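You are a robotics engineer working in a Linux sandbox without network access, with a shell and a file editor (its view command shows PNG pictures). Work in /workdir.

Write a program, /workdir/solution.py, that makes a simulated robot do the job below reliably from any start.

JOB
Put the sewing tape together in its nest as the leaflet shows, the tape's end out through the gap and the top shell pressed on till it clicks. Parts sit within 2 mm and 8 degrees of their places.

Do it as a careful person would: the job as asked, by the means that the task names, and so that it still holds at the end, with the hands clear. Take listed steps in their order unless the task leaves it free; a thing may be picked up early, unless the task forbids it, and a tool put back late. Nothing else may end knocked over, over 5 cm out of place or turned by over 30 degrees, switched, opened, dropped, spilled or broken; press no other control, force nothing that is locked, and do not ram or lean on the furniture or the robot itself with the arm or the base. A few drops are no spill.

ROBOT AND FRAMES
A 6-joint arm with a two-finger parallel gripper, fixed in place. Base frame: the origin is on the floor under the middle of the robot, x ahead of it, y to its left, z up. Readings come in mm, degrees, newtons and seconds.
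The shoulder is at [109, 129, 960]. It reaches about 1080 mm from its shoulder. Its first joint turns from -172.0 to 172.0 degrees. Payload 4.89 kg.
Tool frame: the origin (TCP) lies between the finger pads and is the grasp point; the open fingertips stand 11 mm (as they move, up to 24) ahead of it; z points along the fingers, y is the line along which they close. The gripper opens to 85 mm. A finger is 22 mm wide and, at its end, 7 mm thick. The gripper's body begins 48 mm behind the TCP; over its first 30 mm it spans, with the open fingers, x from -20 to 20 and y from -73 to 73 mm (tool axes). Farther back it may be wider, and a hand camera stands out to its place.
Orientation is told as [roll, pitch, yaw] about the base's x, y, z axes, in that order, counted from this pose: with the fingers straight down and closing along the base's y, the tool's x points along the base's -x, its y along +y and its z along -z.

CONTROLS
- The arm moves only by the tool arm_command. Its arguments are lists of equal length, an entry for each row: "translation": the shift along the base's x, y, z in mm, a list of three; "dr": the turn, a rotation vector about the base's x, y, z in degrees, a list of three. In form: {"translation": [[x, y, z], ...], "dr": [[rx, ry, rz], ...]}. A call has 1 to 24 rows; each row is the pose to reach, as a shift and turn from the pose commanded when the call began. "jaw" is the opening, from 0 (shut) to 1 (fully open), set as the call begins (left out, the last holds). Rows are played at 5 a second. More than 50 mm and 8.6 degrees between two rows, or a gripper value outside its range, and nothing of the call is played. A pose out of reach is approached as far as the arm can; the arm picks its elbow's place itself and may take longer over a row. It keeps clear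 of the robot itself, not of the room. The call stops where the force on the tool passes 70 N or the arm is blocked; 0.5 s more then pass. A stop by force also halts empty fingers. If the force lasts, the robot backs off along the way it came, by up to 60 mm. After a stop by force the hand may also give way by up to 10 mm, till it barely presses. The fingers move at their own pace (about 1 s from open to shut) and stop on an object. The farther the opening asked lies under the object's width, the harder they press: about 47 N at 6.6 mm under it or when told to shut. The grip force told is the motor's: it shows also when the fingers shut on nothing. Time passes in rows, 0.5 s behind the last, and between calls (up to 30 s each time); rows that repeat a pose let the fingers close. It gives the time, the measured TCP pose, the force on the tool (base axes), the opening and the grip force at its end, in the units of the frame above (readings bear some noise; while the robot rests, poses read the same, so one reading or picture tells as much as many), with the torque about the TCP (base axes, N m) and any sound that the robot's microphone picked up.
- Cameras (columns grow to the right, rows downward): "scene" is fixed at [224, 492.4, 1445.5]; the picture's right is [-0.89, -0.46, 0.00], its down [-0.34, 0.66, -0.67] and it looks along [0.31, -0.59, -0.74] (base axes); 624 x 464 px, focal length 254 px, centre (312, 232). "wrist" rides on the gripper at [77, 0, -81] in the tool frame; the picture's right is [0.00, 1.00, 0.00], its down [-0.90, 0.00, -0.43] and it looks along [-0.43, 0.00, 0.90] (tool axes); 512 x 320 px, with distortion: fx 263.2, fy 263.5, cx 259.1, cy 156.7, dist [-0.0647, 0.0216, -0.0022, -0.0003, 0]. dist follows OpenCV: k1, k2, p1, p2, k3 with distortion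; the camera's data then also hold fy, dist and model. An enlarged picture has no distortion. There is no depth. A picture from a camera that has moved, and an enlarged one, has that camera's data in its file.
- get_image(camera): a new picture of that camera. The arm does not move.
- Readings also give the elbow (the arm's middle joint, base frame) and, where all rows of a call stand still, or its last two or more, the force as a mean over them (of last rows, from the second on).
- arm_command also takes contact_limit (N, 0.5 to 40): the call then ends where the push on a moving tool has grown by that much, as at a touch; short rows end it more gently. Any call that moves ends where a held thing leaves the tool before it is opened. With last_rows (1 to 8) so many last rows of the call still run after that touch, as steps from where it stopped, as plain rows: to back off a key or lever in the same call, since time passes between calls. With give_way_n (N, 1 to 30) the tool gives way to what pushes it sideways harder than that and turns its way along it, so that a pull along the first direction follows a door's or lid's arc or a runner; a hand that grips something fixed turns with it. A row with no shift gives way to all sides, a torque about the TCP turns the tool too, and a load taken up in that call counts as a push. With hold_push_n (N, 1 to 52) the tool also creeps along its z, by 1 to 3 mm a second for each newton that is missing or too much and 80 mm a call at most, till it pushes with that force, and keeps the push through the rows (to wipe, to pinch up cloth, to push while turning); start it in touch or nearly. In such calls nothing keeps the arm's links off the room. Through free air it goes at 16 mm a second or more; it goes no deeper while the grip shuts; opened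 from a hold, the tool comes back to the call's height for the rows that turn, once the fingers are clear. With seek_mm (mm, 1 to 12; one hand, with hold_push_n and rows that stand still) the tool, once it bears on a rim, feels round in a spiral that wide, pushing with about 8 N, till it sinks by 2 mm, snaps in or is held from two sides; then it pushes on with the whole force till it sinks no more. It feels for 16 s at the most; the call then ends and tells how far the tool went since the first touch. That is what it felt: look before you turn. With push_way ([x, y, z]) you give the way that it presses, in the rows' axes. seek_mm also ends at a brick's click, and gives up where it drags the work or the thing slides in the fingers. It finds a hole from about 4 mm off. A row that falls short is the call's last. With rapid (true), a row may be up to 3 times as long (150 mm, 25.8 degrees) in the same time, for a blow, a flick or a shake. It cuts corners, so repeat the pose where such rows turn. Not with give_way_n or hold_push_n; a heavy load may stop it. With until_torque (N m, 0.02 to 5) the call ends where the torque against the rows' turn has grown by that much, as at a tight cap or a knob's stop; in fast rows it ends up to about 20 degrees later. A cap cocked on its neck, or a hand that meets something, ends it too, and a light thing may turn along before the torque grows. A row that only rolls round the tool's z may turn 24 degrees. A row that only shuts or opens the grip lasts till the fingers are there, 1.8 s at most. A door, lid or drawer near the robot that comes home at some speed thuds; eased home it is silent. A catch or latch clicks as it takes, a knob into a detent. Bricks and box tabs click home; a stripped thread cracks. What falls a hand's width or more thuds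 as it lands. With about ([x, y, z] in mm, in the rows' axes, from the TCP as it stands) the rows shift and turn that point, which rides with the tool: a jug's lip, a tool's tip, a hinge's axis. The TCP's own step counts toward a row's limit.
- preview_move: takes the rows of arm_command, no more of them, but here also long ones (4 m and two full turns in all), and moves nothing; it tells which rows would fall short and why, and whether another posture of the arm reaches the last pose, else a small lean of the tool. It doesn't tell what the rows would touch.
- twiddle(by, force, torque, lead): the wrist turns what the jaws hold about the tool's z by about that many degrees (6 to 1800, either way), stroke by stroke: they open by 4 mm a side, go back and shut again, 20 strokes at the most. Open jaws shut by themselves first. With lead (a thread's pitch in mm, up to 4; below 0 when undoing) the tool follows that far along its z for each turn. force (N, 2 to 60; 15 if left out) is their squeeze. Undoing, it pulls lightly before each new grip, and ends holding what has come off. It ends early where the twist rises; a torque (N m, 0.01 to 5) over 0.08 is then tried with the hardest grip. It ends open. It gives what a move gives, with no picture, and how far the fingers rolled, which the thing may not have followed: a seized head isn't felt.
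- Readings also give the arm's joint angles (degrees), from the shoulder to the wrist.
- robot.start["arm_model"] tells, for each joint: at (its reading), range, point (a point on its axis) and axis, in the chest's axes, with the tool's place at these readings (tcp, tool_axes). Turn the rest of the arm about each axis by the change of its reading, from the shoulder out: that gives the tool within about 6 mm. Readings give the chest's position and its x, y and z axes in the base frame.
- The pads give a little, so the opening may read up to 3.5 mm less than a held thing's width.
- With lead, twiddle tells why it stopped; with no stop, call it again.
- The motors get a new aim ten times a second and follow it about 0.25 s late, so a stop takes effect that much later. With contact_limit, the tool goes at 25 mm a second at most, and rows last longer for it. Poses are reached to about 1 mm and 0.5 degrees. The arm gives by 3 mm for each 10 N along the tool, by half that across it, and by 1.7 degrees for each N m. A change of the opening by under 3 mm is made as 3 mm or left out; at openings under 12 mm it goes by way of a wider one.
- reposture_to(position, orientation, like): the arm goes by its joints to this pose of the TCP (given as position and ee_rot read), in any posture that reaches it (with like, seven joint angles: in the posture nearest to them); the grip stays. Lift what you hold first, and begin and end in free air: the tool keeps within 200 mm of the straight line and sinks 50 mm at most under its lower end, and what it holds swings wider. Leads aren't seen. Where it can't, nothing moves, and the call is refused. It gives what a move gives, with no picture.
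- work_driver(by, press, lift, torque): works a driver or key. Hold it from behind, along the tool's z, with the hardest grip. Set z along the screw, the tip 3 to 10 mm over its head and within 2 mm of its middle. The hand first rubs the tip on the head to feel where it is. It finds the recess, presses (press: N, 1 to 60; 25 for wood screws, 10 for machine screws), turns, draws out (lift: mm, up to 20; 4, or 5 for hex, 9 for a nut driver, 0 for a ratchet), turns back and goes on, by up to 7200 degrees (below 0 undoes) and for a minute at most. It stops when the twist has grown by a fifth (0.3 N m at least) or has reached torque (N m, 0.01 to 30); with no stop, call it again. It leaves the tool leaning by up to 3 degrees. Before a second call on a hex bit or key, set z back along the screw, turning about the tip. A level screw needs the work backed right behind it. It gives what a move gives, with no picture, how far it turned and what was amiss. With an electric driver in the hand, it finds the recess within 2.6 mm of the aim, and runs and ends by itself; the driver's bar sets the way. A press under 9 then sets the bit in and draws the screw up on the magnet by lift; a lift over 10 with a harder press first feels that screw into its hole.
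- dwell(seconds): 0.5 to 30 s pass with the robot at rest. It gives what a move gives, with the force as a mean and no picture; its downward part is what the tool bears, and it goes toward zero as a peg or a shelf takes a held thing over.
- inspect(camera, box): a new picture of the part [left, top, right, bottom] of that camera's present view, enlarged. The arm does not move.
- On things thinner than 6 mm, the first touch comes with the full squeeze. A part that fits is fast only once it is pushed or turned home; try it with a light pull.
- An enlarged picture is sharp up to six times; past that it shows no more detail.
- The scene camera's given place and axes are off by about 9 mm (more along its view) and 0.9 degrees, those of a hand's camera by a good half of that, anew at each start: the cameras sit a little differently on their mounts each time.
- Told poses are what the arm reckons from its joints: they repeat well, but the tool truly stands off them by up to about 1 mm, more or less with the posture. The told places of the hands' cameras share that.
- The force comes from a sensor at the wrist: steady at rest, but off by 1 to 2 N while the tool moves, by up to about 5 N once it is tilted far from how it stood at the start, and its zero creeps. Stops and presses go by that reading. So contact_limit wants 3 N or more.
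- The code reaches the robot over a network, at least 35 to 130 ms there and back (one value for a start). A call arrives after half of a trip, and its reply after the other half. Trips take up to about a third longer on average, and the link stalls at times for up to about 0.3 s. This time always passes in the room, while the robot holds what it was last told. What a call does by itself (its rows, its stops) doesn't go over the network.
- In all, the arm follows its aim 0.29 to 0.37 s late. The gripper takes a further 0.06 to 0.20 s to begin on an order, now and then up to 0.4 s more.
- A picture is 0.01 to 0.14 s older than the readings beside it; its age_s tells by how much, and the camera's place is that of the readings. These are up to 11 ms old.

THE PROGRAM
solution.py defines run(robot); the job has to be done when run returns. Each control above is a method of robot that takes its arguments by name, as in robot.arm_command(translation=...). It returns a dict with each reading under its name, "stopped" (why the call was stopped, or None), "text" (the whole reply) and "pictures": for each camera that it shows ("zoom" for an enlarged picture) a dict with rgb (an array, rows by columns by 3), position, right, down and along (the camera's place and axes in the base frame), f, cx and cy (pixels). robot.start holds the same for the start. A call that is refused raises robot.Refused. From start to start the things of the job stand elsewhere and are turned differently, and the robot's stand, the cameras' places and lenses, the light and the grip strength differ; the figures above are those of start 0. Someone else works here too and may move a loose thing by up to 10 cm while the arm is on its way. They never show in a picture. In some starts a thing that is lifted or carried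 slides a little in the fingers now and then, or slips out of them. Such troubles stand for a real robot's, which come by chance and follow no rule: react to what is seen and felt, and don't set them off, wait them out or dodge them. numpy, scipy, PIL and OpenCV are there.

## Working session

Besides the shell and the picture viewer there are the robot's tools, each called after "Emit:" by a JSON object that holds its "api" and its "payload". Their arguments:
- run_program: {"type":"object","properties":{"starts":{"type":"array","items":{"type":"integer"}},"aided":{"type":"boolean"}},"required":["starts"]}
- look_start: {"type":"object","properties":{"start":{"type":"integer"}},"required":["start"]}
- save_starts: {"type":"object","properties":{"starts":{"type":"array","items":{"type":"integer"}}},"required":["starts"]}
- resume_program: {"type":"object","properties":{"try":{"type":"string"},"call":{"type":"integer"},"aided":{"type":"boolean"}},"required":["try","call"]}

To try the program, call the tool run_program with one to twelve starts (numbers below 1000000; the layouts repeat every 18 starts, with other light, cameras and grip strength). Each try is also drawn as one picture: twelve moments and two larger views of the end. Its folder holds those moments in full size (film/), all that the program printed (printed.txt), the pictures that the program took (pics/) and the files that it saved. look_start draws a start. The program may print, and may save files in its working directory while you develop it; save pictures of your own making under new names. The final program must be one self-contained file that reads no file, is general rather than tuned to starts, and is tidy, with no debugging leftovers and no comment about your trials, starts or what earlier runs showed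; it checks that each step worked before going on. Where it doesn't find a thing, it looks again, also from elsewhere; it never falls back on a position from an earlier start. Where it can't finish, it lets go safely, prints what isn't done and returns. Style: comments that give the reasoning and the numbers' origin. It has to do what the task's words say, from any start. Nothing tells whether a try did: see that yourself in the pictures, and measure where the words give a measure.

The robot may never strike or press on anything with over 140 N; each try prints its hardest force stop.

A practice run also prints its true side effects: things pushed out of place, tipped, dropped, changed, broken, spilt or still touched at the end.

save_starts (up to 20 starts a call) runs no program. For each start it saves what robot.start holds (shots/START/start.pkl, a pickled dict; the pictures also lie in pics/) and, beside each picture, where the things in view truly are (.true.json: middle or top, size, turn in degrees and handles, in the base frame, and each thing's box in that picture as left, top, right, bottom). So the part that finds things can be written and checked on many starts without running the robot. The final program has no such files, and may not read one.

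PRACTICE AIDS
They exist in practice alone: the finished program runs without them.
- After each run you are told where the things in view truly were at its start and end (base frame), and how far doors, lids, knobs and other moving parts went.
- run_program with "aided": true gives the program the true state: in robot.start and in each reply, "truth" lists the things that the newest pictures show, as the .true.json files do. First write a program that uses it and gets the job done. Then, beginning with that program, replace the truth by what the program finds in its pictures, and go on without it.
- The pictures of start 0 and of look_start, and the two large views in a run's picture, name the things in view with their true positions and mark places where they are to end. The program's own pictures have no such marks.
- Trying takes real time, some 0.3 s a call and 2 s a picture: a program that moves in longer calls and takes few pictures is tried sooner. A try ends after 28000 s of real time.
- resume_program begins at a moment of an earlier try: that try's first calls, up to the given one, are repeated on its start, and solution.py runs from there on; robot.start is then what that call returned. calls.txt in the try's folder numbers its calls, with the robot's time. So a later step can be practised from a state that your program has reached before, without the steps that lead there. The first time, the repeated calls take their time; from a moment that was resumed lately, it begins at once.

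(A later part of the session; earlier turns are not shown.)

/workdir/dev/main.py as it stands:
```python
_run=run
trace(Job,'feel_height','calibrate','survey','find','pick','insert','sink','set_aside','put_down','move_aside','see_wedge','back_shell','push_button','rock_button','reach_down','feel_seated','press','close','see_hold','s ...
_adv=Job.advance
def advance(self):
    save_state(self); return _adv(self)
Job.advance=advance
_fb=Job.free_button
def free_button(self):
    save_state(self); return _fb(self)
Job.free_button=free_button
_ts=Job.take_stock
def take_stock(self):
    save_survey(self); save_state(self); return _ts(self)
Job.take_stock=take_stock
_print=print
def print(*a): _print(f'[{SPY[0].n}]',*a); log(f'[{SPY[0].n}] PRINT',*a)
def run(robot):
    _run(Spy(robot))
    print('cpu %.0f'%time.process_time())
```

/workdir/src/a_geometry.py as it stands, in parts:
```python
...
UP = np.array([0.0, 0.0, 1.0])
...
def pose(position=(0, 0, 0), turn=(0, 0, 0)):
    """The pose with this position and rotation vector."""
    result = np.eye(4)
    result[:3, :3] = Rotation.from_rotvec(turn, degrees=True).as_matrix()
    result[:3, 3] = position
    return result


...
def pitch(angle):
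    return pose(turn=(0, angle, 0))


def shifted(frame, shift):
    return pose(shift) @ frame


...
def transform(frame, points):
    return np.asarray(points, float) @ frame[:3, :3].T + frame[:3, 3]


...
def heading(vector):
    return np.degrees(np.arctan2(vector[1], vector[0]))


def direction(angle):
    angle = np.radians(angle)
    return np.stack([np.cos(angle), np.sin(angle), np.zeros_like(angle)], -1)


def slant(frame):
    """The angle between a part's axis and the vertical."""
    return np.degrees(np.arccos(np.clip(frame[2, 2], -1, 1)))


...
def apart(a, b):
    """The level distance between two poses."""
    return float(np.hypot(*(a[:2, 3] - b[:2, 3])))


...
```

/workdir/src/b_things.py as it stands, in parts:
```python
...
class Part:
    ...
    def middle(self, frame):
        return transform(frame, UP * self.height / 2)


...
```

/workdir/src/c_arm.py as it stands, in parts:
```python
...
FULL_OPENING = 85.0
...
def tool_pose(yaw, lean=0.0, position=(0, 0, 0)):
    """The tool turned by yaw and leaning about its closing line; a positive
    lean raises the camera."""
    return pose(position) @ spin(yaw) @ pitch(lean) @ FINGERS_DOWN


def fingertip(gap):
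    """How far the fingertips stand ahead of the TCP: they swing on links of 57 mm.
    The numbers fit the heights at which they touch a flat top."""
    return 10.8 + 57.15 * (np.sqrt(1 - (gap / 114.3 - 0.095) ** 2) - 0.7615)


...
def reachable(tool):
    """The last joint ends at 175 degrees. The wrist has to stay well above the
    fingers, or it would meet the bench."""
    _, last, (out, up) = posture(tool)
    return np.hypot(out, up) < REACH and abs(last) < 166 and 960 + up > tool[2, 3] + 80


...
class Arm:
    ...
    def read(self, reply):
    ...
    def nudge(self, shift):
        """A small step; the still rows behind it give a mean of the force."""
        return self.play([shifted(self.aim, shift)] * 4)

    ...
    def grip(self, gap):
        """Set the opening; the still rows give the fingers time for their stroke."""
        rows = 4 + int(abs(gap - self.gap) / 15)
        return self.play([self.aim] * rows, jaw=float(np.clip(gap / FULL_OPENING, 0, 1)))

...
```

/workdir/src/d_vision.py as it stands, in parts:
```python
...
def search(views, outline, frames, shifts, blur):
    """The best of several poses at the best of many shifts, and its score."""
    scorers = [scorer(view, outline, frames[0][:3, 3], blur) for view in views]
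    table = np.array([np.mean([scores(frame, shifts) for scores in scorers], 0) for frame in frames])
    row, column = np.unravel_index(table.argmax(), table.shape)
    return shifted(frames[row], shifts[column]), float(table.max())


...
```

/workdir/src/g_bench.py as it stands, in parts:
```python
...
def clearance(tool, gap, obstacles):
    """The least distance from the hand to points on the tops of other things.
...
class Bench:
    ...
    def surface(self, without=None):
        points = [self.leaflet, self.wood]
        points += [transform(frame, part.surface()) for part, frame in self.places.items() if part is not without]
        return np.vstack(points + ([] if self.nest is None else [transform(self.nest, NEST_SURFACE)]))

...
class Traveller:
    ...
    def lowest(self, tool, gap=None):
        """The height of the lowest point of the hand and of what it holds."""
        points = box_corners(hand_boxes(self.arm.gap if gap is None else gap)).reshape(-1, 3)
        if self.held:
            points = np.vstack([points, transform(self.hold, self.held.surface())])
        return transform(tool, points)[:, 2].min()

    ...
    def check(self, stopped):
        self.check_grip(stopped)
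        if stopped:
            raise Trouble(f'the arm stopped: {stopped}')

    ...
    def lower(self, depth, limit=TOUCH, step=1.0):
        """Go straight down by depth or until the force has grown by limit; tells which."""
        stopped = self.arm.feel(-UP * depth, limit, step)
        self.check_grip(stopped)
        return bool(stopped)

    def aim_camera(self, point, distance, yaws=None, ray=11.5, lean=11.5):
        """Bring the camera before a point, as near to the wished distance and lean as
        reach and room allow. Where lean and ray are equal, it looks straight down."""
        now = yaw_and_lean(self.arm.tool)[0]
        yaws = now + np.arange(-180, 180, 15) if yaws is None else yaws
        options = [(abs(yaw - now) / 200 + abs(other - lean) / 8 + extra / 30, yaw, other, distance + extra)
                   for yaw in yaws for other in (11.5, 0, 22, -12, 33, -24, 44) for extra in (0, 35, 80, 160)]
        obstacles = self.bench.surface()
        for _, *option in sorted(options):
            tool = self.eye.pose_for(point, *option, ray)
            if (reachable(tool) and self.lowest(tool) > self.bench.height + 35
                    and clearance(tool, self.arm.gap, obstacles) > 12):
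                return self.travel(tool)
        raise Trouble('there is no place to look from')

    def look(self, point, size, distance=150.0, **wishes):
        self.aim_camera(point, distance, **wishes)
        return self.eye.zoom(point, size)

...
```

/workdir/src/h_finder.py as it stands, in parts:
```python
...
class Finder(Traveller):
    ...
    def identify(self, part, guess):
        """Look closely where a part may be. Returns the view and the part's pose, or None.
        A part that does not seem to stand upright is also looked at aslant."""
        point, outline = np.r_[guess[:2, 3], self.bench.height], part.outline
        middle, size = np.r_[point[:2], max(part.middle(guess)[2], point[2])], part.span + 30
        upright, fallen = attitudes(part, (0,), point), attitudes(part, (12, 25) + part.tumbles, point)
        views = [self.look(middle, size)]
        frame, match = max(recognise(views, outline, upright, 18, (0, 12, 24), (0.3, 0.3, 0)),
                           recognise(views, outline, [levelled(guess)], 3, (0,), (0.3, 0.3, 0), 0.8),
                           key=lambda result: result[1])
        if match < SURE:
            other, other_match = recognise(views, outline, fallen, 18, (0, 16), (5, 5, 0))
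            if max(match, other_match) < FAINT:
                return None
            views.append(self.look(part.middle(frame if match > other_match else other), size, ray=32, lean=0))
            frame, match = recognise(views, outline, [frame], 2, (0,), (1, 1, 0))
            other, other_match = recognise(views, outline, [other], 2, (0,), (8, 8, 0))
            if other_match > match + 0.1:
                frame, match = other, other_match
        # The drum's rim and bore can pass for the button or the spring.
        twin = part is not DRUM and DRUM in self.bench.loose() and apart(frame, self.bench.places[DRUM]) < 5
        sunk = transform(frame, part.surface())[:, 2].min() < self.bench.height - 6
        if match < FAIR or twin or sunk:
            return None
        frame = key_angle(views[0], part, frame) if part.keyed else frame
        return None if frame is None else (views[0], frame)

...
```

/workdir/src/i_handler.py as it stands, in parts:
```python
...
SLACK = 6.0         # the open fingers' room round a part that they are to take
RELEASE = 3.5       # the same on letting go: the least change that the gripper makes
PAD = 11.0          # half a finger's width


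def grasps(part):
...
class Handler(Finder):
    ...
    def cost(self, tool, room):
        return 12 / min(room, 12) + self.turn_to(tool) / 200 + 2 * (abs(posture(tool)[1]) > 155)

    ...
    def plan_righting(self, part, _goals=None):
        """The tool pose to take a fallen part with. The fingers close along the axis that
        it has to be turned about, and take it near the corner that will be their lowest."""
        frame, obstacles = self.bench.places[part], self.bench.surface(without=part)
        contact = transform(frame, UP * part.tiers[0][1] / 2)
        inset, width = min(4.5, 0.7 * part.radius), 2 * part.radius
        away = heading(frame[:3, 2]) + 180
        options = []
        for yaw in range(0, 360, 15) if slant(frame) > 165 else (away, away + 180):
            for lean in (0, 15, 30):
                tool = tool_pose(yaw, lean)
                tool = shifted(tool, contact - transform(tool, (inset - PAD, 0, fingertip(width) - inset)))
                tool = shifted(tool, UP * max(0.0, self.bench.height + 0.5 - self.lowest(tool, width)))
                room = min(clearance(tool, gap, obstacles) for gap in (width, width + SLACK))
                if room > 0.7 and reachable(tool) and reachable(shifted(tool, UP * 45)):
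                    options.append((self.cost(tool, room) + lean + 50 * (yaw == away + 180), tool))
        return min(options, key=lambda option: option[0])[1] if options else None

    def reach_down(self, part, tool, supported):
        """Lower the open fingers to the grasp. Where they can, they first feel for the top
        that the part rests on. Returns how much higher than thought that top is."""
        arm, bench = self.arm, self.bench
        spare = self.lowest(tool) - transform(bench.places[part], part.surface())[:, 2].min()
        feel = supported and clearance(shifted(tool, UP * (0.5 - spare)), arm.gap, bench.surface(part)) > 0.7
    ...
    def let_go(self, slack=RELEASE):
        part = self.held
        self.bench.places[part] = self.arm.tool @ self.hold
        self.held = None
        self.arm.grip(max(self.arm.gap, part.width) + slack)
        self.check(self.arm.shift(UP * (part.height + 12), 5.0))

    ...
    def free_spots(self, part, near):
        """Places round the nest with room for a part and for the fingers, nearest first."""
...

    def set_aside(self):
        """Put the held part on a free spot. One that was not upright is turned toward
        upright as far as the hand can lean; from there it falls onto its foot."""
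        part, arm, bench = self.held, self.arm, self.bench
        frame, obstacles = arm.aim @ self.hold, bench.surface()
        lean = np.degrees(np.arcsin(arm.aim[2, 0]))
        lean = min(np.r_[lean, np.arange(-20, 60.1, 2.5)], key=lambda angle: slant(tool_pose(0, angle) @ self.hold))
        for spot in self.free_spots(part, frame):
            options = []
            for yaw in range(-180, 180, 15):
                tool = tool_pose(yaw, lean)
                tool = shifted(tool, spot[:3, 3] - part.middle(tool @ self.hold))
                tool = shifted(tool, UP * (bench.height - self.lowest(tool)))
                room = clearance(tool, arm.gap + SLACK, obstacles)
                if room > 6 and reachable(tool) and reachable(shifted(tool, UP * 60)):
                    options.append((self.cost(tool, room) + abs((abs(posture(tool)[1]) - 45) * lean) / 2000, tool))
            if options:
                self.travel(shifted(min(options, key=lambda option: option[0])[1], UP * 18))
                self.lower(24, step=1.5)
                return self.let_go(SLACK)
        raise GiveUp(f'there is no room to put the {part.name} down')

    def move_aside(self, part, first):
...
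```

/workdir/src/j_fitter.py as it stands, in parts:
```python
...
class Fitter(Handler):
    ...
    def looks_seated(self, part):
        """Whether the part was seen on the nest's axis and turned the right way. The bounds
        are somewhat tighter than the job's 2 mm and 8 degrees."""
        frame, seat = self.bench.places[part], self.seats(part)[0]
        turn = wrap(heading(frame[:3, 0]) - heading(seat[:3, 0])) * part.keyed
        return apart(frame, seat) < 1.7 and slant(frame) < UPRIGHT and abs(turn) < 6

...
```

```bash
cd /workdir && awk '/> pick brake ring/{f=1} f' runs/039_start11/log.txt | cut -c1-180 | sed 's/(.| true.,/T/' | grep -v "feel_height\|looks_seated" | head -42 | grep -v '^\[[0-9]*\] [<>]'
```

```text
      178 t=301.1 rows=4 {'jaw': 0.487} -> [905.5, 110.7, 806.6] [0.2, 11.3, 120.3] F=[-0.1, 0.1, -0.2] gap=41.3 g=0.0  
      179 t=303.0 rows=5  -> [939.1, 57.9, 798.1] [0.0, 0.5, 120.3] F=[0.2, 0.0, 0.2] gap=41.3 g=0.1  
[181] #47 confirm brake ring [939.58  57.86 749.5 ] yaw -0.0 slant 0.0 match 0.63 T [939.0, 57.0, 751.0], [749.0, 753.0], -4.0, 0)
[181] #48 confirm brake ring [939.4   57.81 749.39] yaw -0.0 slant 0.7 match 0.69 T [939.0, 57.0, 751.0], [749.0, 753.0], -4.0, 0)
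      182 t=305.7 rows=2  -> [939.4, 57.8, 780.2] [-0.1, 0.0, 120.3] F=[0.1, -0.1, 0.2] gap=41.3 g=0.0  
      183 t=307.6 rows=6 {'contact_limit': 3.5} -> [939.6, 58.0, 771.3] [0.0, 0.0, 120.3] F=[-0.2, 0.2, 0.6] gap=41.3 g=0.2  
      184 t=309.6 rows=4 {'jaw': 0.369} -> [939.6, 58.0, 771.4] [0.0, 0.0, 120.3] F=[0.1, 0.3, 0.6] gap=35.9 g=21.7  
      185 t=311.5 rows=6 {'contact_limit': 15} -> [939.6, 58.1, 786.3] [0.0, 0.0, 120.3] F=[0.4, 0.1, -0.3] gap=35.9 g=21.9  
      186 t=315.4 rows=15  -> [783.5, 162.6, 795.5] [-0.1, 0.1, 60.7] F=[0.5, 0.0, 0.5] gap=35.9 g=21.0  
[188] #49 see_hold brake ring [783.44 162.1  773.37] yaw -59.6 slant 0.4 match 0.92 T [784.0, 162.0, 775.0], [773.0, 778.0], -64.0, 0)
[190] #50 see_stack lower shell [760.38 120.61 741.78] yaw -89.5 slant 0.0 match 0.89 T [760.0, 124.0, 752.0], [742.0, 763.0], 0.0, 0)
[190] #51 see_stack spool [760.38 121.12 743.87] yaw -89.5 slant 1.5 match 0.63 T [760.0, 113.0, 751.0], [744.0, 758.0], -1.0, 0)
      191 t=319.5 rows=5  -> [760.6, 121.3, 789.6] [-0.1, 0.1, 60.7] F=[0.1, 0.3, -0.3] gap=35.9 g=21.6  
      192 t=322.8 rows=13 {'contact_limit': 3.5} -> [760.9, 121.6, 778.0] [0.0, 0.1, 60.7] F=[-0.4, 0.0, 3.3] gap=35.9 g=21.7  
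      193 t=324.6 rows=4 {'jaw': 0.464} -> [760.7, 121.5, 777.2] [0.0, 0.1, 60.7] F=[0.1, 0.1, 2.1] gap=40.0 g=0.3  
      194 t=326.3 rows=5  -> [760.6, 121.3, 793.7] [0.0, 0.1, 60.7] F=[0.1, 0.0, -0.2] gap=40.0 g=0.1  
   state 194
      195 t=328.1 rows=5  -> [789.2, 176.3, 812.7] [0.0, 11.5, 60.7] F=[0.1, -0.1, 0.1] gap=40.0 g=0.0  
[197] #52 rec1 brake ring [761.46 121.2  755.23] yaw -0.0 slant 0.2 match 0.85 T [761.0, 121.0, 757.0], [755.0, 759.0], -64.0, 0)
[197] #53 rec1 brake ring [761.46 121.21 755.27] yaw -59.6 slant 0.2 match 0.86 T [761.0, 121.0, 757.0], [755.0, 759.0], -64.0, 0)
      198 t=330.9 rows=4 {'jaw': 0.487} -> [789.2, 176.2, 812.9] [0.0, 11.4, 60.7] F=[-0.3, -0.1, 0.3] gap=40.0 g=0.0  
      199 t=334.4 rows=13  -> [761.9, 120.8, 803.8] [0.1, -0.2, -14.7] F=[0.8, 0.6, 0.4] gap=40.0 g=0.1  
[201] #54 confirm brake ring [761.39 121.18 754.27] yaw -59.6 slant 0.0 match 0.66 T [761.0, 121.0, 757.0], [755.0, 759.0], -64.0, 0)
[201] #55 confirm brake ring [761.42 121.21 754.21] yaw -59.6 slant 0.5 match 0.80 T [761.0, 121.0, 757.0], [755.0, 759.0], -64.0, 0)
      202 t=337.0 rows=2  -> [761.3, 121.5, 784.9] [0.0, 0.0, -14.7] F=[0.3, 0.2, 0.6] gap=39.7 g=0.0  
      203 t=338.7 rows=5 {'contact_limit': 3.5} -> [761.8, 121.4, 778.5] [0.0, 0.0, -14.7] F=[0.3, 0.2, 0.5] gap=39.7 g=0.1  
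      204 t=340.7 rows=4 {'jaw': 0.369} -> [761.8, 121.5, 778.4] [0.0, 0.0, -14.7] F=[0.4, 0.2, 0.4] gap=35.9 g=19.5  
      205 t=342.6 rows=6 {'contact_limit': 15} -> [761.3, 121.5, 793.1] [0.0, 0.0, -14.7] F=[0.1, 0.0, -0.3] gap=35.9 g=19.5  
```

```bash
cd /workdir && python3 - <<'E'
def sub(f,a,b,n=1):
    s=open(f).read(); assert s.count(a)>=1,(f,a); open(f,'w').write(s.replace(a,b,n))
sub('src/j_fitter.py','''        """Whether the part was seen on the nest's axis and turned the right way. The bounds
        are somewhat tighter than the job's 2 mm and 8 degrees."""''','''        """Whether the part was seen on the nest's axis and turned the right way, with a margin
        to the job's 8 degrees. A part that is down in its seat has only 1 mm of play, so
        its height, which is felt next, settles the job's 2 mm."""''')
sub('src/j_fitter.py',"apart(frame, seat) < 1.7 and","apart(frame, seat) < 2.4 and")
sub('src/g_bench.py','''            if (reachable(tool) and self.lowest(tool) > self.bench.height + 35
                    and clearance(tool, self.arm.gap, obstacles) > 12):''','''            # There must also be room to set the fingers to any opening.
            if (reachable(tool) and self.lowest(tool, 0) > self.bench.height + 30
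                    and min(clearance(tool, gap, obstacles) for gap in (0, FULL_OPENING)) > 8):''')
sub('src/h_finder.py','''            views.append(self.look(part.middle(frame if''','''            self.arm.grip(FULL_OPENING)     # the slanting view goes between the fingers
            views.append(self.look(part.middle(frame if''')
sub('src/i_handler.py','''        """The tool pose to take a fallen part with. The fingers close along the axis that
        it has to be turned about, and take it near the corner that will be their lowest."""
        frame, obstacles = self.bench.places[part], self.bench.surface(without=part)
        contact = transform(frame, UP * part.tiers[0][1] / 2)
        inset, width = min(4.5, 0.7 * part.radius), 2 * part.radius
        away = heading(frame[:3, 2]) + 180
        options = []
        for yaw in range(0, 360, 15) if slant(frame) > 165 else (away, away + 180):
            for lean in (0, 15, 30):
                tool = tool_pose(yaw, lean)
                tool = shifted(tool, contact - transform(tool, (inset - PAD, 0, fingertip(width) - inset)))
                tool = shifted(tool, UP * max(0.0, self.bench.height + 0.5 - self.lowest(tool, width)))
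                room = min(clearance(tool, gap, obstacles) for gap in (width, width + SLACK))
                if room > 0.7 and reachable(tool) and reachable(shifted(tool, UP * 45)):
                    options.append((self.cost(tool, room) + lean + 50 * (yaw == away + 180), tool))
        return min(options, key=lambda option: option[0])[1] if options else None
''','''        """The tool pose to take a fallen part with. The fingers close along the axis that
        it has to be turned about, and take it near the corner that will be their lowest.
        The lean is chosen so that the hand can then turn it far enough."""
        frame, obstacles = self.bench.places[part], self.bench.surface(without=part)
        frame = frame if slant(frame) < 165 else pose(frame[:3, 3]) @ pitch(180)
        contact = transform(frame, UP * part.tiers[0][1] / 2)
        inset, width = min(5.0, 0.7 * part.radius), 2 * part.radius
        floor = max(self.bench.height, transform(frame, part.surface())[:, 2].min()) + 0.5
        away = heading(frame[:3, 2]) + 180
        options = []
        for yaw in range(0, 360, 15) if slant(frame) > 165 else (away, away + 180):
            for lean in (-20, 0, 15, 30):
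                tool = tool_pose(yaw, lean)
                tool = shifted(tool, contact - transform(tool, (inset - PAD, 0, fingertip(width) - inset)))
                rise = max(0.0, floor - self.lowest(tool, width))
                tool = shifted(tool, UP * rise)
                room = min(clearance(tool, gap, obstacles) for gap in (width, width + SLACK))
                turn = lean - LEANS[0] if yaw == away + 180 and slant(frame) < 165 else LEANS[1] - lean
                if rise < 0.65 * inset and room > 0.7 and reachable(tool) and reachable(shifted(tool, UP * 45)):
                    options.append((self.cost(tool, room) + max(slant(frame) - turn, 30) + abs(lean) / 4, tool))
        return min(options, key=lambda option: option[0])[1] if options else None
''')
sub('src/i_handler.py',"PAD = 11.0          # half a finger's width\n","PAD = 11.0          # half a finger's width\nLEANS = (-20, 60)   # farther, the camera or the hand's body would meet the bench\n")
sub('src/i_handler.py','''    def set_aside(self):
        """Put the held part on a free spot. One that was not upright is turned toward
        upright as far as the hand can lean; from there it falls onto its foot."""''','''    def roll_upright(self):
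        """Drag a held part's rim over the bench under a push of 10 N. The rim sticks, so
        the part swivels between the pads, by some 50 degrees toward its foot."""
        arm = self.arm
        way, unloaded = -direction(heading((arm.tool @ self.hold)[:3, 2])), arm.force[2]
        for step in range(12):
            self.check(arm.nudge(1.3 * way * (step > 0) + UP * np.clip((arm.force[2] - unloaded - 10) / 4, -2, 2)))

    def set_aside(self):
        """Put the held part on a free spot. One that was not upright is turned toward
        upright as far as the hand can lean; from under 50 degrees it falls onto its foot."""''')
sub('src/i_handler.py',"np.arange(-20, 60.1, 2.5)]","np.arange(LEANS[0], LEANS[1] + 1, 2.5)]")
sub('src/i_handler.py','''                room = clearance(tool, arm.gap + SLACK, obstacles)
                if room > 6 and''','''                room = clearance(tool, arm.gap + SLACK, obstacles)
                if room > 6 + 12 * steep and''')
sub('src/i_handler.py','''        for spot in self.free_spots(part, frame):
            options = []''','''        steep = slant(tool_pose(0, lean) @ self.hold) > 50
        for spot in self.free_spots(part, frame):
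            options = []''')
sub('src/i_handler.py','''                self.lower(24, step=1.5)
                return self.let_go(SLACK)''','''                self.lower(24, step=1.5)
                if steep:
                    self.roll_upright()
                return self.let_go(SLACK)''')
sub('dev/main.py',"'looks_seated')","'roll_upright')")
E
./build.sh dev/hook.py dev/main.py
```

```text
(no output)
```

Emit:
{"api": "run_program", "payload": {"starts": [3,7,9,13], "aided": true}}

```text
start 3: the program ran to its end; ended at 434 s after 246 calls; force stops 0; side effects: none; picture: runs/043_start3/film.png
truly, at the start (base frame, mm): lower tape shell middle [469.0, 361.0, 740.0], turned -141.0 degrees; spring drum middle [650.0, 370.0, 734.0], turned 165.0 degrees; tape spool middle [507.0, 188.0, 737.0], turned 16.0 degrees; brake ring middle [836.0, 273.0, 751.0], turned -14.0 degrees; rewind button middle [675.0, 345.0, 735.0], turned 53.0 degrees; top tape shell middle [649.0, 148.0, 738.0], turned 135.0 degrees
truly, at the end (base frame, mm): lower tape shell middle [660.0, 274.0, 752.0], turned 1.0 degrees; tape spool middle [660.0, 263.0, 751.0], turned 1.0 degrees; brake ring middle [660.0, 271.0, 757.0], turned -44.0 degrees; button spring middle [660.0, 270.0, 761.0], turned -60.0 degrees; rewind button middle [675.0, 345.0, 735.0], turned 53.0 degrees; top tape shell middle [649.0, 148.0, 738.0], turned 135.0 degrees; sewing tape leaflet middle [605.0, 533.0, 863.0], turned -4.0 degrees; small parts board middle [805.0, 251.0, 741.0], turned -14.0 degrees; press ram middle [1077.0, 327.0, 797.0], turned 0.0 degrees; eyelet die middle [1077.0, 265.0, 754.0], turned 0.0 degrees
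[242] Stopped: there is no room to put the rewind button down. Not fitted: rewind button, top shell.
[242] there is no room to put the rewind button down
[246] cpu 57

start 7: the program ran to its end; ended at 544 s after 329 calls; force stops 0; side effects: none; picture: runs/043_start7/film.png
truly, at the start (base frame, mm): lower tape shell middle [757.0, 64.0, 740.0], turned 128.0 degrees; tape spool middle [660.0, 116.0, 737.0], turned -41.0 degrees; brake ring middle [992.0, 186.0, 751.0], turned 27.0 degrees; button spring middle [796.0, 312.0, 733.0], turned -55.0 degrees; rewind button middle [843.0, 111.0, 747.0], turned -83.0 degrees; top tape shell middle [851.0, 78.0, 738.0], turned -46.0 degrees
truly, at the end (base frame, mm): lower tape shell middle [810.0, 223.0, 752.0], turned 0.0 degrees; tape spool middle [810.0, 212.0, 751.0], turned 0.0 degrees; rewind button middle [810.0, 219.0, 765.0], turned 28.0 degrees; top tape shell middle [810.0, 220.0, 757.0], turned 0.0 degrees; small parts board middle [982.0, 150.0, 741.0], turned 27.0 degrees; sewing tape leaflet middle [773.0, 469.0, 863.0], turned 6.0 degrees; press ram middle [1227.0, 277.0, 797.0], turned 0.0 degrees; eyelet die middle [1227.0, 215.0, 754.0], turned 0.0 degrees
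[280] the top shell is no longer where it was; trying again
[287] the top shell is no longer where it was; trying again
[328] The sewing tape is put together and its top shell has clicked.
[329] cpu 58

start 9: the program ran to its end; ended at 1256 s after 906 calls; force stops 0; side effects: none; picture: runs/043_start9/film.png
truly, at the start (base frame, mm): lower tape shell middle [806.0, 97.0, 740.0], turned -140.0 degrees; spring drum middle [847.0, 173.0, 734.0], turned -158.0 degrees; tape spool middle [759.0, 325.0, 737.0], turned 175.0 degrees; brake ring middle [967.0, 306.0, 751.0], turned 18.0 degrees; button spring middle [517.0, 224.0, 733.0], turned -71.0 degrees; rewind button middle [700.0, 345.0, 748.0], turned 62.0 degrees; top tape shell middle [678.0, 335.0, 738.0], turned 24.0 degrees
truly, at the end (base frame, mm): lower tape shell middle [760.0, 224.0, 752.0], turned -1.0 degrees; tape spool middle [760.0, 212.0, 754.0], turned 0.0 degrees; brake ring middle [967.0, 306.0, 751.0], turned 18.0 degrees; rewind button middle [757.0, 183.0, 747.0], turned -61.0 degrees; top tape shell middle [674.0, 214.0, 738.0], turned 11.0 degrees; small parts board middle [952.0, 272.0, 741.0], turned 18.0 degrees; sewing tape leaflet middle [956.0, 514.0, 863.0], turned 0.0 degrees; press ram middle [1177.0, 277.0, 797.0], turned 0.0 degrees; tooling rack middle [1205.0, 215.0, 752.0], turned 0.0 degrees
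truly, parts that move: door lever turns from 0 (shut) to 40 (open) degrees: -0 at the start, -0 to -0 on the way, -0 at the end; light switch rocker turns from -7 (shut) to 7 (open) degrees: 7 at the start, 7 to 7 on the way, 7 at the end
[135] the arm stopped: stopped in row 2: the held thing left the tool; the commanded pose is now the measured one; trying again
[310] the lower shell does not go in; trying again
[382] the lower shell does not go in; trying again
[431] the lower shell stands 1.2 mm off its seat; fitting it anew
[553] the spool stands 4.2 mm off its seat; fitting it anew
[905] Stopped: the spool is nowhere to be seen. Not fitted: spool, brake ring, button spring, rewind button, top shell.
[906] cpu 68

start 13: the program ran to its end; ended at 804 s after 465 calls; force stops 1, the hardest at 72 N; side effects: none; picture: runs/043_start13/film.png
truly, at the start (base frame, mm): lower tape shell middle [687.0, 371.0, 740.0], turned 32.0 degrees; spring drum middle [813.0, 102.0, 734.0], turned 86.0 degrees; tape spool middle [458.0, 270.0, 737.0], turned -2.0 degrees; button spring middle [613.0, 255.0, 745.0], turned 147.0 degrees; rewind button middle [740.0, 158.0, 747.0], turned -96.0 degrees; top tape shell middle [755.0, 170.0, 738.0], turned -56.0 degrees; small parts board middle [835.0, 326.0, 741.0], turned -36.0 degrees
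truly, at the end (base frame, mm): lower tape shell middle [661.0, 274.0, 752.0], turned 0.0 degrees; tape spool middle [661.0, 262.0, 751.0], turned -1.0 degrees; rewind button middle [661.0, 270.0, 765.0], turned 135.0 degrees; top tape shell middle [661.0, 270.0, 757.0], turned 1.0 degrees; small parts board middle [835.0, 326.0, 741.0], turned -36.0 degrees; sewing tape leaflet middle [668.0, 549.0, 863.0], turned -7.0 degrees; press ram middle [1077.0, 327.0, 797.0], turned 0.0 degrees
[134] the arm stopped: stopped in row 2: the force on the tool passed its limit at 72 N (the readings are from after the stop); the commanded pose is now the measured one; trying again
[190] the arm stopped: stopped in row 2: the held thing left the tool; the commanded pose is now the measured one; trying again
[219] the arm stopped: stopped in row 2: the held thing left the tool; the commanded pose is now the measured one; trying again
[464] The sewing tape is put together and its top shell has clicked.
[465] cpu 60
```

```bash
cd /workdir && python3 dev/sum.py 043_start7 043_start9 043_start13 | cut -c1-420; cat > dev/cut.py <<'E'
#!/usr/bin/env python3
# cut.py run first last [filter-out regex]: log lines between two call numbers
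import sys,re
r,a,b=sys.argv[1],int(sys.argv[2]),int(sys.argv[3]); n=0
for l in open(f'/workdir/runs/{r}/log.txt'):
    m=re.match(r'\s*\[?(\d+)[\] ]',l)
    if m: n=int(m.group(1))
    if a<=n<=b and not re.search(r'feel_height|looks_seated|state'+('|'+sys.argv[4] if len(sys.argv)>4 else ''),l):
        l=re.sub(r"\(.\| true., ",'T',l.strip()); l=re.sub(r't=\S+ ','',l); l=l.replace("{'contact_limit': ",'{cl ').replace('stopped in row','stop').replace('the force on the tool changed b','touch')
        print(l[:175])
E
python3 dev/cut.py 043_start9 62 215 'rec1'
```

```text
043_start7 SURVEY <88 back_shell> cf0.40 dz0.34 cf0.81 dz0.54 
  121  shell: hold0.38 st0.96 in proud0.35 cf0.79 dz0.29 
  149 g drum: hold1.00 st0.89 st0.89 in proud0.1 cf0.94 dz0.29 
  177 spool: hold0.92 st0.90 st0.57 in proud0.13 cf0.55 dz0.0 
  204 e ring: hold0.94 st0.89 st0.67 in proud0.18 cf0.82 dz0.12 
  232 spring: hold1.00 st0.92 st0.65 in proud-0.05 cf0.78 dz0.37 
  257 button: hold0.73 st0.88 in proud-0.05 cf0.33 [280 the top shell is no longer where it was] cf0.37 [287 the top shell is no longer where it was] cf0.38 dz0.0 
  299  shell: hold0.91 st0.93 st0.74 in proud0.15 click proud-1.05 [328 The sewing tape is put together and its top shell has clicke]
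043_start9 SURVEY <88 back_shell> cf0.83 dz0.19 <109 push_button> [135 the arm stopped: stopped in row 2: the held thing left the t] <140 rock_button> <157 rock_button> <174 rock_button> <191 rock_button> <208 rock_button> <225 rock_button> cf0.78 dz0.19 
  254  shell: hold0.94 st0.94 x x x x x x x x x x x x x [310 the lower shell does not go in] <310 set_aside> cf0.89 dz0.19 
  326  shell: hold0.94 st0.88 x x x x x x x x x x x x x [382 the lower shell does not go in] <382 set_aside> cf0.90 dz0.29 
  398  shell: hold0.93 st0.94 x x x x in proud1.2 [431 the lower shell stands 1.2 mm off its seat; fitting it anew] cf0.72 dz0.29 <443 set_aside> cf0.89 dz0.19 
  459  shell: hold0.96 st0.94 in proud-0.0 cf0.89 dz0.15 
  487 g drum: hold0.98 st0.90 st0.92 in proud-0.06 cf0.90 dz0.24 
  515 spool: hold0.88 st0.88 st0.72 x x x x in proud4.22 [553 the spool stands 4.2 mm off its seat; fitting it anew] SURVEY SURVEY SURVEY SURVEY SURVEY [905 Stopped: the spool is nowhere to be seen. Not fitted: spool,]
043_start13 SURVEY <91 back_shell> cf0.86 dz0.17 <112 push_button> [134 the arm stopped: stopped in row 2: the force on the tool pas] SURVEY <161 push_button> [190 the arm stopped: stopped in row 2: the held thing left the t] <195 push_button> [219 the arm stopped: stopped in row 2: the held thing left the t] <224 rock_button> cf0.62 dz0.0 <256 set_aside> cf0.75 dz0.07 
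  272  shell: hold0.89 st0.94 in proud0.05 cf1.00 dz-0.01 
  300 g drum: hold1.00 st0.92 st0.89 in proud-0.01 cf0.95 dz-0.05 
  328 spool: hold0.93 st0.99 st0.82 in proud-0.0 cf0.66 dz0.0 
  355 e ring: hold0.93 st0.92 st0.71 in proud0.04 cf0.75 dz0.23 
  383 spring: hold0.72 st0.88 st0.69 in proud-0.25 cf0.77 dz0.07 
  408 button: hold0.87 st0.88 in proud-0.05 cf0.90 dz0.22 
  436  shell: hold0.75 st0.90 st0.74 in proud0.09 click proud-1.21 [464 The sewing tape is put together and its top shell has clicke]
62 rows=24 {cl 3.5} -> [760.6, 232.1, 766.1] [0.0, 0.1, 0.3] F=[-0.3, -0.1, 0.3] gap=0.0 g=32.0 stop 8: touchy
63 rows=2  -> [760.3, 232.3, 789.8] [0.0, 0.1, 0.3] F=[-0.6, -0.2, -0.3] gap=0.0 g=32.1
[63] > see_wedge
[63] > find top shell
64 rows=6  -> [739.7, 330.8, 787.5] [-0.2, 11.4, 0.3] F=[-0.5, -0.4, 0.6] gap=0.0 g=32.9
[68] #7 see_wedge  [700.16 344.43 741.49] yaw -0.0 slant 4.0 match 0.75
[68] < see_wedge True
[68] > find lower shell
69 rows=11  -> [868.6, 100.6, 790.2] [-0.1, 11.5, 0.3] F=[-0.5, -0.4, 0.4] gap=0.0 g=32.4
[71] > find spring drum
72 rows=6  -> [908.2, 155.6, 818.2] [0.1, 11.4, -14.9] F=[-0.9, -0.9, -0.1] gap=0.0 g=32.8
[74] > find spool
75 rows=8  -> [817.4, 297.9, 786.3] [0.1, 11.4, -14.9] F=[-0.6, -0.5, 0.7] gap=0.0 g=32.8
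[77] > find brake ring
78 rows=15  -> [948.0, 248.0, 816.1] [0.2, 11.7, -104.9] F=[-0.6, 0.0, 0.1] gap=0.0 g=32.4
[80] > find button spring
81 rows=17  -> [498.8, 161.7, 818.5] [0.1, 11.4, -104.9] F=[0.3, 0.0, 0.3] gap=0.0 g=33.2
[83] > see_wedge
[83] > find top shell
84 rows=9  -> [660.5, 272.7, 815.9] [0.0, 11.4, -104.9] F=[-0.6, -0.6, 0.3] gap=0.0 g=32.0
[88] #20 see_wedge  [700.63 344.09 741.46] yaw 0.1 slant 6.3 match 0.76
[88] < see_wedge True
[88] > back_shell
[88] > find top shell
89 rows=4  -> [660.5, 272.6, 815.9] [0.1, 11.4, -104.9] F=[-0.6, -0.5, 0.1] gap=0.0 g=32.5
[91] > pick top shell
92 rows=8 {'jaw': 0.706} -> [660.5, 272.7, 815.9] [0.1, 11.4, -104.9] F=[-0.7, -0.6, 0.2] gap=60.0 g=0.2
93 rows=19  -> [678.1, 334.1, 786.9] [0.1, 0.2, 19.1] F=[-0.4, -0.5, 0.3] gap=60.0 g=0.0
[93] > confirm top shell
[95] #23 confirm top shell [678.21 334.36 729.47] yaw -66.0 slant 0.0 match 0.59 T[678.0, 335.0, 738.0], [730.0, 746.0], 24.0, 0)
[95] #24 confirm top shell [677.93 334.1  730.11] yaw -66.0 slant 0.5 match 0.83 T[678.0, 335.0, 738.0], [730.0, 746.0], 24.0, 0)
96 rows=3  -> [677.5, 334.1, 768.8] [-0.2, -0.1, 29.0] F=[0.0, -0.6, 0.3] gap=60.0 g=0.0
[96] > reach_down top shell
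97 rows=15 {cl 3.5} -> [678.0, 334.1, 749.0] [-0.1, -0.1, 29.0] F=[-0.7, -0.6, 0.4] gap=60.0 g=0.1 stop 15: touch
98 rows=4  -> [677.9, 334.2, 753.9] [-0.2, -0.2, 29.0] F=[-0.3, -0.5, -0.2] gap=60.0 g=0.0
[98] < reach_down 0.19
99 rows=4 {'jaw': 0.588} -> [677.8, 334.2, 753.9] [-0.2, -0.1, 29.0] F=[-0.4, -0.5, 0.0] gap=53.6 g=16.5
100 rows=6 {cl 15} -> [677.6, 334.1, 769.1] [-0.2, -0.1, 29.0] F=[0.0, -0.1, -1.1] gap=53.6 g=17.0
[100] > put_down
101 rows=13  -> [677.3, 219.8, 772.2] [-0.1, -0.3, 5.7] F=[-0.3, -0.5, 0.0] gap=53.6 g=16.9
102 rows=15 {cl 3.5} -> [677.3, 219.9, 754.0] [-0.1, -0.3, 5.7] F=[0.0, -0.2, 0.2] gap=53.6 g=16.9 stop 15: touch
103 rows=4 {'jaw': 0.706} -> [677.4, 219.9, 754.0] [-0.1, -0.3, 5.7] F=[-0.3, -0.2, 0.1] gap=60.0 g=0.0
104 rows=7  -> [676.9, 219.7, 781.9] [-0.1, -0.3, 5.7] F=[0.0, -0.3, -0.2] gap=60.0 g=0.1
[104] > see_wedge
[104] > find top shell
105 rows=6  -> [741.5, 224.8, 816.4] [0.0, 11.7, 5.8] F=[-0.8, -0.6, 0.2] gap=60.0 g=0.1
[109] #27 see_wedge  [703.78 219.79 741.45] yaw 0.0 slant 5.7 match 0.74
[109] < see_wedge True
[109] > push_button
110 rows=7 {'jaw': 0.053} -> [741.5, 224.8, 816.4] [0.0, 11.7, 5.8] F=[-0.4, -0.6, 0.0] gap=4.8 g=0.0
111 rows=6  -> [684.3, 219.4, 782.0] [0.0, -3.8, 0.2] F=[0.1, -0.1, 0.0] gap=4.8 g=0.1
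112 rows=17 {cl 3.5} -> [684.1, 219.5, 770.7] [0.0, -3.8, 0.3] F=[-0.5, -0.3, 0.0] gap=0.0 g=9.6 stop 15: touch
113 rows=4  -> [684.9, 219.7, 769.8] [-0.2, -3.5, 0.3] F=[-5.1, -1.1, 2.4] gap=0.0 g=0.1
114 rows=4  -> [685.1, 220.1, 769.7] [-0.2, -3.0, 0.3] F=[-10.7, -1.1, 3.8] gap=0.0 g=34.2
115 rows=4  -> [685.6, 219.9, 769.7] [0.0, -3.0, 0.2] F=[-17.6, -1.3, 9.9] gap=0.0 g=33.9
116 rows=4  -> [685.9, 219.7, 769.7] [0.0, -2.6, 0.3] F=[-22.0, -0.8, 11.3] gap=0.0 g=34.0
117 rows=4  -> [686.2, 219.7, 769.6] [0.0, -2.4, 0.3] F=[-25.3, -2.5, 11.8] gap=0.0 g=33.4
118 rows=4  -> [686.5, 219.7, 769.6] [0.1, -2.0, 0.3] F=[-31.2, -2.4, 18.1] gap=0.0 g=34.0
119 rows=4  -> [686.8, 219.9, 769.7] [0.0, -1.5, 0.3] F=[-36.8, -3.0, 14.2] gap=0.0 g=33.8
120 rows=4  -> [687.1, 219.9, 769.7] [0.0, -1.3, 0.3] F=[-40.8, -3.5, 19.4] gap=0.0 g=33.3
121 rows=4  -> [687.4, 220.0, 769.5] [0.1, -1.1, 0.3] F=[-46.3, -2.6, 18.4] gap=0.0 g=34.1
122 rows=4  -> [687.8, 220.3, 769.4] [-0.1, -0.7, 0.3] F=[-51.9, -3.9, 20.8] gap=0.0 g=33.8
123 rows=4  -> [688.4, 220.5, 769.4] [0.0, -0.6, 0.2] F=[-54.4, -4.3, 22.6] gap=0.0 g=34.1
124 rows=4  -> [688.9, 220.7, 769.5] [0.1, -0.5, 0.2] F=[-59.5, -4.3, 27.9] gap=0.0 g=34.3
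125 rows=2  -> [688.7, 222.1, 769.4] [0.1, -0.7, -5.3] F=[-58.5, -0.1, 25.7] gap=0.0 g=34.1
126 rows=3  -> [689.0, 219.5, 769.4] [-0.2, -0.3, 5.7] F=[-58.9, -4.7, 25.3] gap=0.0 g=33.7
127 rows=2  -> [689.1, 221.3, 769.6] [-0.2, -0.3, 0.2] F=[-59.0, -2.0, 25.3] gap=0.0 g=34.2
128 rows=4  -> [688.7, 221.3, 769.4] [-0.1, -0.9, 0.2] F=[-49.8, 0.0, 23.6] gap=0.0 g=33.5
129 rows=4  -> [688.6, 221.3, 769.4] [-0.2, -1.2, 0.2] F=[-43.7, -0.3, 20.1] gap=0.0 g=34.0
130 rows=4  -> [688.5, 221.3, 769.4] [0.0, -1.6, 0.2] F=[-34.6, 1.0, 18.2] gap=0.0 g=33.7
131 rows=4  -> [688.2, 221.1, 769.5] [0.2, -2.1, 0.2] F=[-25.4, 1.5, 16.7] gap=0.0 g=34.1
132 rows=4  -> [687.7, 220.7, 769.5] [0.2, -2.7, 0.2] F=[-16.7, 1.1, 15.0] gap=0.0 g=33.4
133 rows=4  -> [687.2, 220.7, 769.6] [0.2, -3.3, 0.2] F=[-11.1, 2.8, 10.4] gap=0.0 g=33.6
134 rows=4  -> [687.0, 220.9, 769.5] [0.1, -3.6, 0.2] F=[-5.2, 2.2, 6.8] gap=0.0 g=33.9
135 rows=2  -> [686.3, 220.0, 791.3] [0.1, -3.9, 0.1] F=[-0.3, -0.6, -0.7] gap=4.0 g=0.1 stop 2: the held thing left the tool; th
[135] ! push_button: the arm stopped: stop 2: the held thing left the tool; the commanded pose is now the measured one
[135] PRINT the arm stopped: stop 2: the held thing left the tool; the commanded pose is now the measured one; trying again
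[135] > see_wedge
[135] > find top shell
136 rows=5  -> [742.1, 217.7, 816.3] [0.2, 11.3, 0.2] F=[-0.5, -1.1, 0.6] gap=4.0 g=0.1
[140] #30 see_wedge  [706.3  218.79 741.48] yaw 0.2 slant 7.4 match 0.81
[140] < see_wedge True
[140] > rock_button
141 rows=5 {'jaw': 0.259} -> [742.1, 217.8, 816.3] [-0.3, 11.4, 0.1] F=[-0.7, -0.7, 0.5] gap=22.0 g=0.0
142 rows=5  -> [705.7, 218.8, 782.7] [0.0, 0.2, -0.3] F=[-0.2, -0.6, 0.1] gap=22.0 g=0.0
143 rows=13 {cl 3.5} -> [706.7, 218.6, 770.1] [0.0, 0.3, -0.3] F=[-0.1, -0.5, 0.3] gap=22.0 g=0.1
144 rows=5 {'jaw': 0.0} -> [706.6, 218.7, 770.8] [0.1, 0.2, -0.3] F=[-0.2, -0.7, 1.2] gap=14.0 g=44.1
145 rows=12 {cl 4} -> [707.9, 218.6, 770.8] [0.1, 0.3, -0.3] F=[-0.9, -0.5, 1.0] gap=14.0 g=43.7 stop 5: touchy
146 rows=7  -> [704.2, 218.3, 772.1] [0.1, -11.8, -0.2] F=[-4.3, -0.6, 0.7] gap=13.6 g=43.5
147 rows=10  -> [705.3, 217.3, 772.6] [0.0, -11.8, 19.8] F=[-2.8, 0.7, 0.7] gap=13.6 g=43.6
148 rows=20  -> [705.4, 220.6, 772.7] [0.0, -12.1, -20.2] F=[-1.1, -0.1, 4.2] gap=13.6 g=43.9
149 rows=11  -> [705.5, 218.4, 772.6] [-0.1, -12.3, -0.4] F=[0.6, -0.4, 3.7] gap=13.6 g=44.1
150 rows=7  -> [709.2, 218.6, 773.6] [0.2, -0.4, -0.4] F=[1.4, -1.6, 6.9] gap=13.6 g=43.3
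151 rows=4 {'jaw': 0.259} -> [708.9, 218.7, 773.7] [0.2, -0.4, -0.4] F=[-0.5, -0.7, 0.1] gap=22.4 g=0.1
152 rows=2  -> [708.5, 218.9, 786.0] [0.3, 0.0, -0.4] F=[-0.2, -0.2, -0.7] gap=22.4 g=0.1
[152] > see_wedge
[152] > find top shell
153 rows=5  -> [741.7, 216.4, 815.0] [-0.2, 11.5, -0.2] F=[-0.6, -0.8, -0.2] gap=22.4 g=0.1
[157] #33 see_wedge  [705.3  217.8  741.48] yaw -0.0 slant 4.7 match 0.69
[157] < see_wedge True
[157] > rock_button
158 rows=4 {'jaw': 0.259} -> [741.7, 216.5, 815.0] [-0.2, 11.4, -0.2] F=[-0.6, -0.9, -0.1] gap=22.4 g=0.0
159 rows=5  -> [704.8, 217.9, 782.1] [0.1, 0.3, -4.7] F=[0.1, -0.7, 0.3] gap=22.4 g=0.1
160 rows=13 {cl 3.5} -> [705.2, 217.7, 770.2] [0.1, 0.4, -4.7] F=[-0.2, -0.8, 0.2] gap=22.4 g=0.0
161 rows=5 {'jaw': 0.0} -> [705.1, 217.7, 770.6] [0.0, -0.2, -4.7] F=[0.3, -0.6, 0.1] gap=14.0 g=44.0
162 rows=12 {cl 4} -> [709.9, 217.9, 770.9] [0.0, -0.1, -4.7] F=[-0.5, -0.6, -0.2] gap=13.6 g=44.0 stop 7: touchy
163 rows=7  -> [706.4, 217.5, 771.9] [0.0, -11.9, -4.7] F=[-3.4, 0.3, 2.5] gap=13.6 g=43.8
164 rows=11  -> [707.2, 215.8, 772.3] [0.2, -12.1, 14.8] F=[-2.6, -0.2, 3.9] gap=13.6 g=43.1
165 rows=21  -> [706.3, 219.9, 773.0] [-0.3, -11.7, -24.6] F=[-4.1, -0.2, 4.2] gap=13.6 g=43.3
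166 rows=11  -> [707.1, 217.4, 772.8] [0.0, -12.1, -5.1] F=[-0.5, 0.0, 4.3] gap=13.6 g=43.9
167 rows=7  -> [710.3, 217.4, 772.9] [0.1, -0.4, -4.9] F=[0.4, -1.7, 5.9] gap=13.6 g=44.0
168 rows=4 {'jaw': 0.259} -> [710.1, 217.4, 772.9] [0.1, -0.3, -4.8] F=[-0.4, -0.5, -0.3] gap=22.0 g=0.1
169 rows=2  -> [710.1, 217.6, 785.0] [0.2, 0.1, -4.8] F=[0.1, -0.5, 0.1] gap=22.0 g=0.1
[169] > see_wedge
[169] > find top shell
170 rows=5  -> [738.3, 213.3, 814.8] [-0.1, 11.5, -4.9] F=[-0.5, -0.7, 0.2] gap=22.0 g=0.1
[174] #36 see_wedge  [707.36 216.73 741.48] yaw 0.0 slant 6.9 match 0.74
[174] < see_wedge True
[174] > rock_button
175 rows=4 {'jaw': 0.259} -> [738.3, 213.3, 814.8] [-0.1, 11.5, -4.9] F=[-0.3, -0.8, 0.1] gap=22.0 g=0.1
176 rows=5  -> [707.4, 216.9, 783.2] [-0.3, 0.1, -5.4] F=[0.0, -0.8, 0.3] gap=22.0 g=0.0
177 rows=13 {cl 3.5} -> [707.3, 217.1, 770.4] [-0.3, 0.1, -5.4] F=[-0.1, -0.5, 0.1] gap=22.0 g=0.1
178 rows=5 {'jaw': 0.0} -> [707.4, 217.0, 770.8] [-0.3, 0.1, -5.4] F=[0.7, -0.2, 0.9] gap=13.6 g=43.5
179 rows=13 {cl 4} -> [712.0, 216.2, 771.4] [-0.3, 0.1, -5.4] F=[-0.3, -0.4, -0.1] gap=13.6 g=44.0 stop 8: touchy
180 rows=7  -> [708.6, 216.7, 771.7] [0.0, -12.0, -5.4] F=[0.6, 0.2, 1.3] gap=13.6 g=43.7
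181 rows=11  -> [709.7, 214.5, 772.5] [0.0, -12.1, 14.6] F=[-0.3, -0.6, 4.3] gap=13.6 g=43.9
182 rows=21  -> [708.8, 218.9, 772.5] [0.0, -12.2, -25.2] F=[-2.2, -0.8, 3.4] gap=13.6 g=43.7
183 rows=10  -> [709.4, 216.6, 772.6] [-0.2, -12.1, -5.2] F=[-0.2, -0.4, 4.3] gap=13.6 g=43.3
184 rows=7  -> [713.2, 216.8, 774.0] [-0.1, -0.3, -5.3] F=[0.6, -1.4, 5.7] gap=13.6 g=43.8
185 rows=4 {'jaw': 0.259} -> [713.1, 216.9, 774.0] [-0.1, -0.3, -5.2] F=[-0.6, -0.7, 0.1] gap=22.4 g=0.1
186 rows=2  -> [711.8, 216.0, 785.2] [-0.1, 0.1, -5.2] F=[0.3, -0.7, -0.8] gap=22.4 g=0.0
[186] > see_wedge
[186] > find top shell
187 rows=5  -> [738.6, 212.7, 814.5] [0.1, 11.8, -5.2] F=[-0.2, -1.1, 0.1] gap=22.4 g=0.0
[191] #39 see_wedge  [710.79 216.12 741.46] yaw 0.0 slant 1.9 match 0.60
[191] < see_wedge True
[191] > rock_button
192 rows=4 {'jaw': 0.259} -> [738.6, 212.8, 814.5] [0.1, 11.7, -5.2] F=[-0.3, -1.3, 0.0] gap=22.4 g=0.0
193 rows=5  -> [710.7, 215.8, 782.2] [0.2, 0.1, -4.6] F=[-0.1, -0.6, 0.0] gap=22.4 g=0.1
194 rows=13 {cl 3.5} -> [710.9, 215.8, 770.1] [0.2, 0.1, -4.7] F=[-0.2, -0.4, 0.1] gap=22.4 g=0.1
195 rows=5 {'jaw': 0.0} -> [710.9, 215.7, 770.6] [0.2, 0.2, -4.6] F=[-0.1, -0.8, 1.5] gap=14.0 g=43.5
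196 rows=13 {cl 4} -> [712.7, 215.5, 770.2] [0.3, 0.2, -4.6] F=[-1.1, -0.4, 0.4] gap=14.0 g=44.0 stop 6: touchy
197 rows=7  -> [708.3, 215.9, 771.5] [0.0, -11.4, -4.5] F=[-4.3, 0.8, 0.6] gap=14.0 g=43.6
198 rows=10  -> [708.0, 214.8, 771.2] [0.4, -11.4, 15.4] F=[-8.3, 0.9, 2.0] gap=14.0 g=43.6
199 rows=21  -> [707.4, 216.8, 770.1] [-0.6, -11.5, -24.3] F=[-10.4, -3.8, -0.8] gap=14.0 g=43.9
200 rows=10  -> [710.0, 215.6, 770.6] [0.1, -12.2, -4.6] F=[0.1, -0.2, -1.1] gap=13.6 g=43.9
201 rows=7  -> [713.6, 215.8, 772.2] [-0.1, -0.3, -4.6] F=[0.0, -0.9, 4.8] gap=13.6 g=44.0
202 rows=4 {'jaw': 0.259} -> [713.6, 215.8, 772.3] [-0.1, -0.2, -4.6] F=[-0.3, -0.4, -0.3] gap=22.8 g=0.1
203 rows=2  -> [713.1, 215.9, 785.5] [-0.1, -0.2, -4.6] F=[0.2, -0.3, -0.7] gap=22.8 g=0.1
[203] > see_wedge
[203] > find top shell
204 rows=5  -> [740.6, 211.8, 815.7] [0.1, 11.4, -4.5] F=[-0.5, -0.7, 0.0] gap=22.8 g=0.0
[208] #42 see_wedge  [712.46 215.93 741.43] yaw 0.0 slant 1.1 match 0.40
[208] < see_wedge True
[208] > rock_button
209 rows=4 {'jaw': 0.259} -> [740.5, 211.7, 815.7] [0.1, 11.4, -4.5] F=[-0.5, -0.7, 0.2] gap=22.8 g=0.1
210 rows=5  -> [712.7, 215.7, 782.7] [-0.2, 0.0, -1.7] F=[0.6, -0.6, 0.1] gap=22.8 g=0.0
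211 rows=13 {cl 3.5} -> [712.1, 216.0, 770.4] [-0.2, 0.0, -1.7] F=[0.2, -0.3, -0.2] gap=22.8 g=0.0
212 rows=5 {'jaw': 0.0} -> [712.4, 215.9, 770.2] [-0.2, 0.0, -1.7] F=[0.3, -0.5, -0.6] gap=14.0 g=43.7
213 rows=12 {cl 4} -> [724.2, 215.0, 770.3] [-0.2, 0.0, -1.7] F=[-0.5, -0.7, 0.1] gap=14.0 g=44.3
214 rows=7  -> [721.9, 215.7, 771.3] [0.1, -11.9, -1.7] F=[-0.1, -0.2, -0.6] gap=14.0 g=43.8
215 rows=10  -> [721.5, 214.0, 771.3] [0.0, -11.9, 18.3] F=[0.9, 1.3, 2.2] gap=14.0 g=43.1
```

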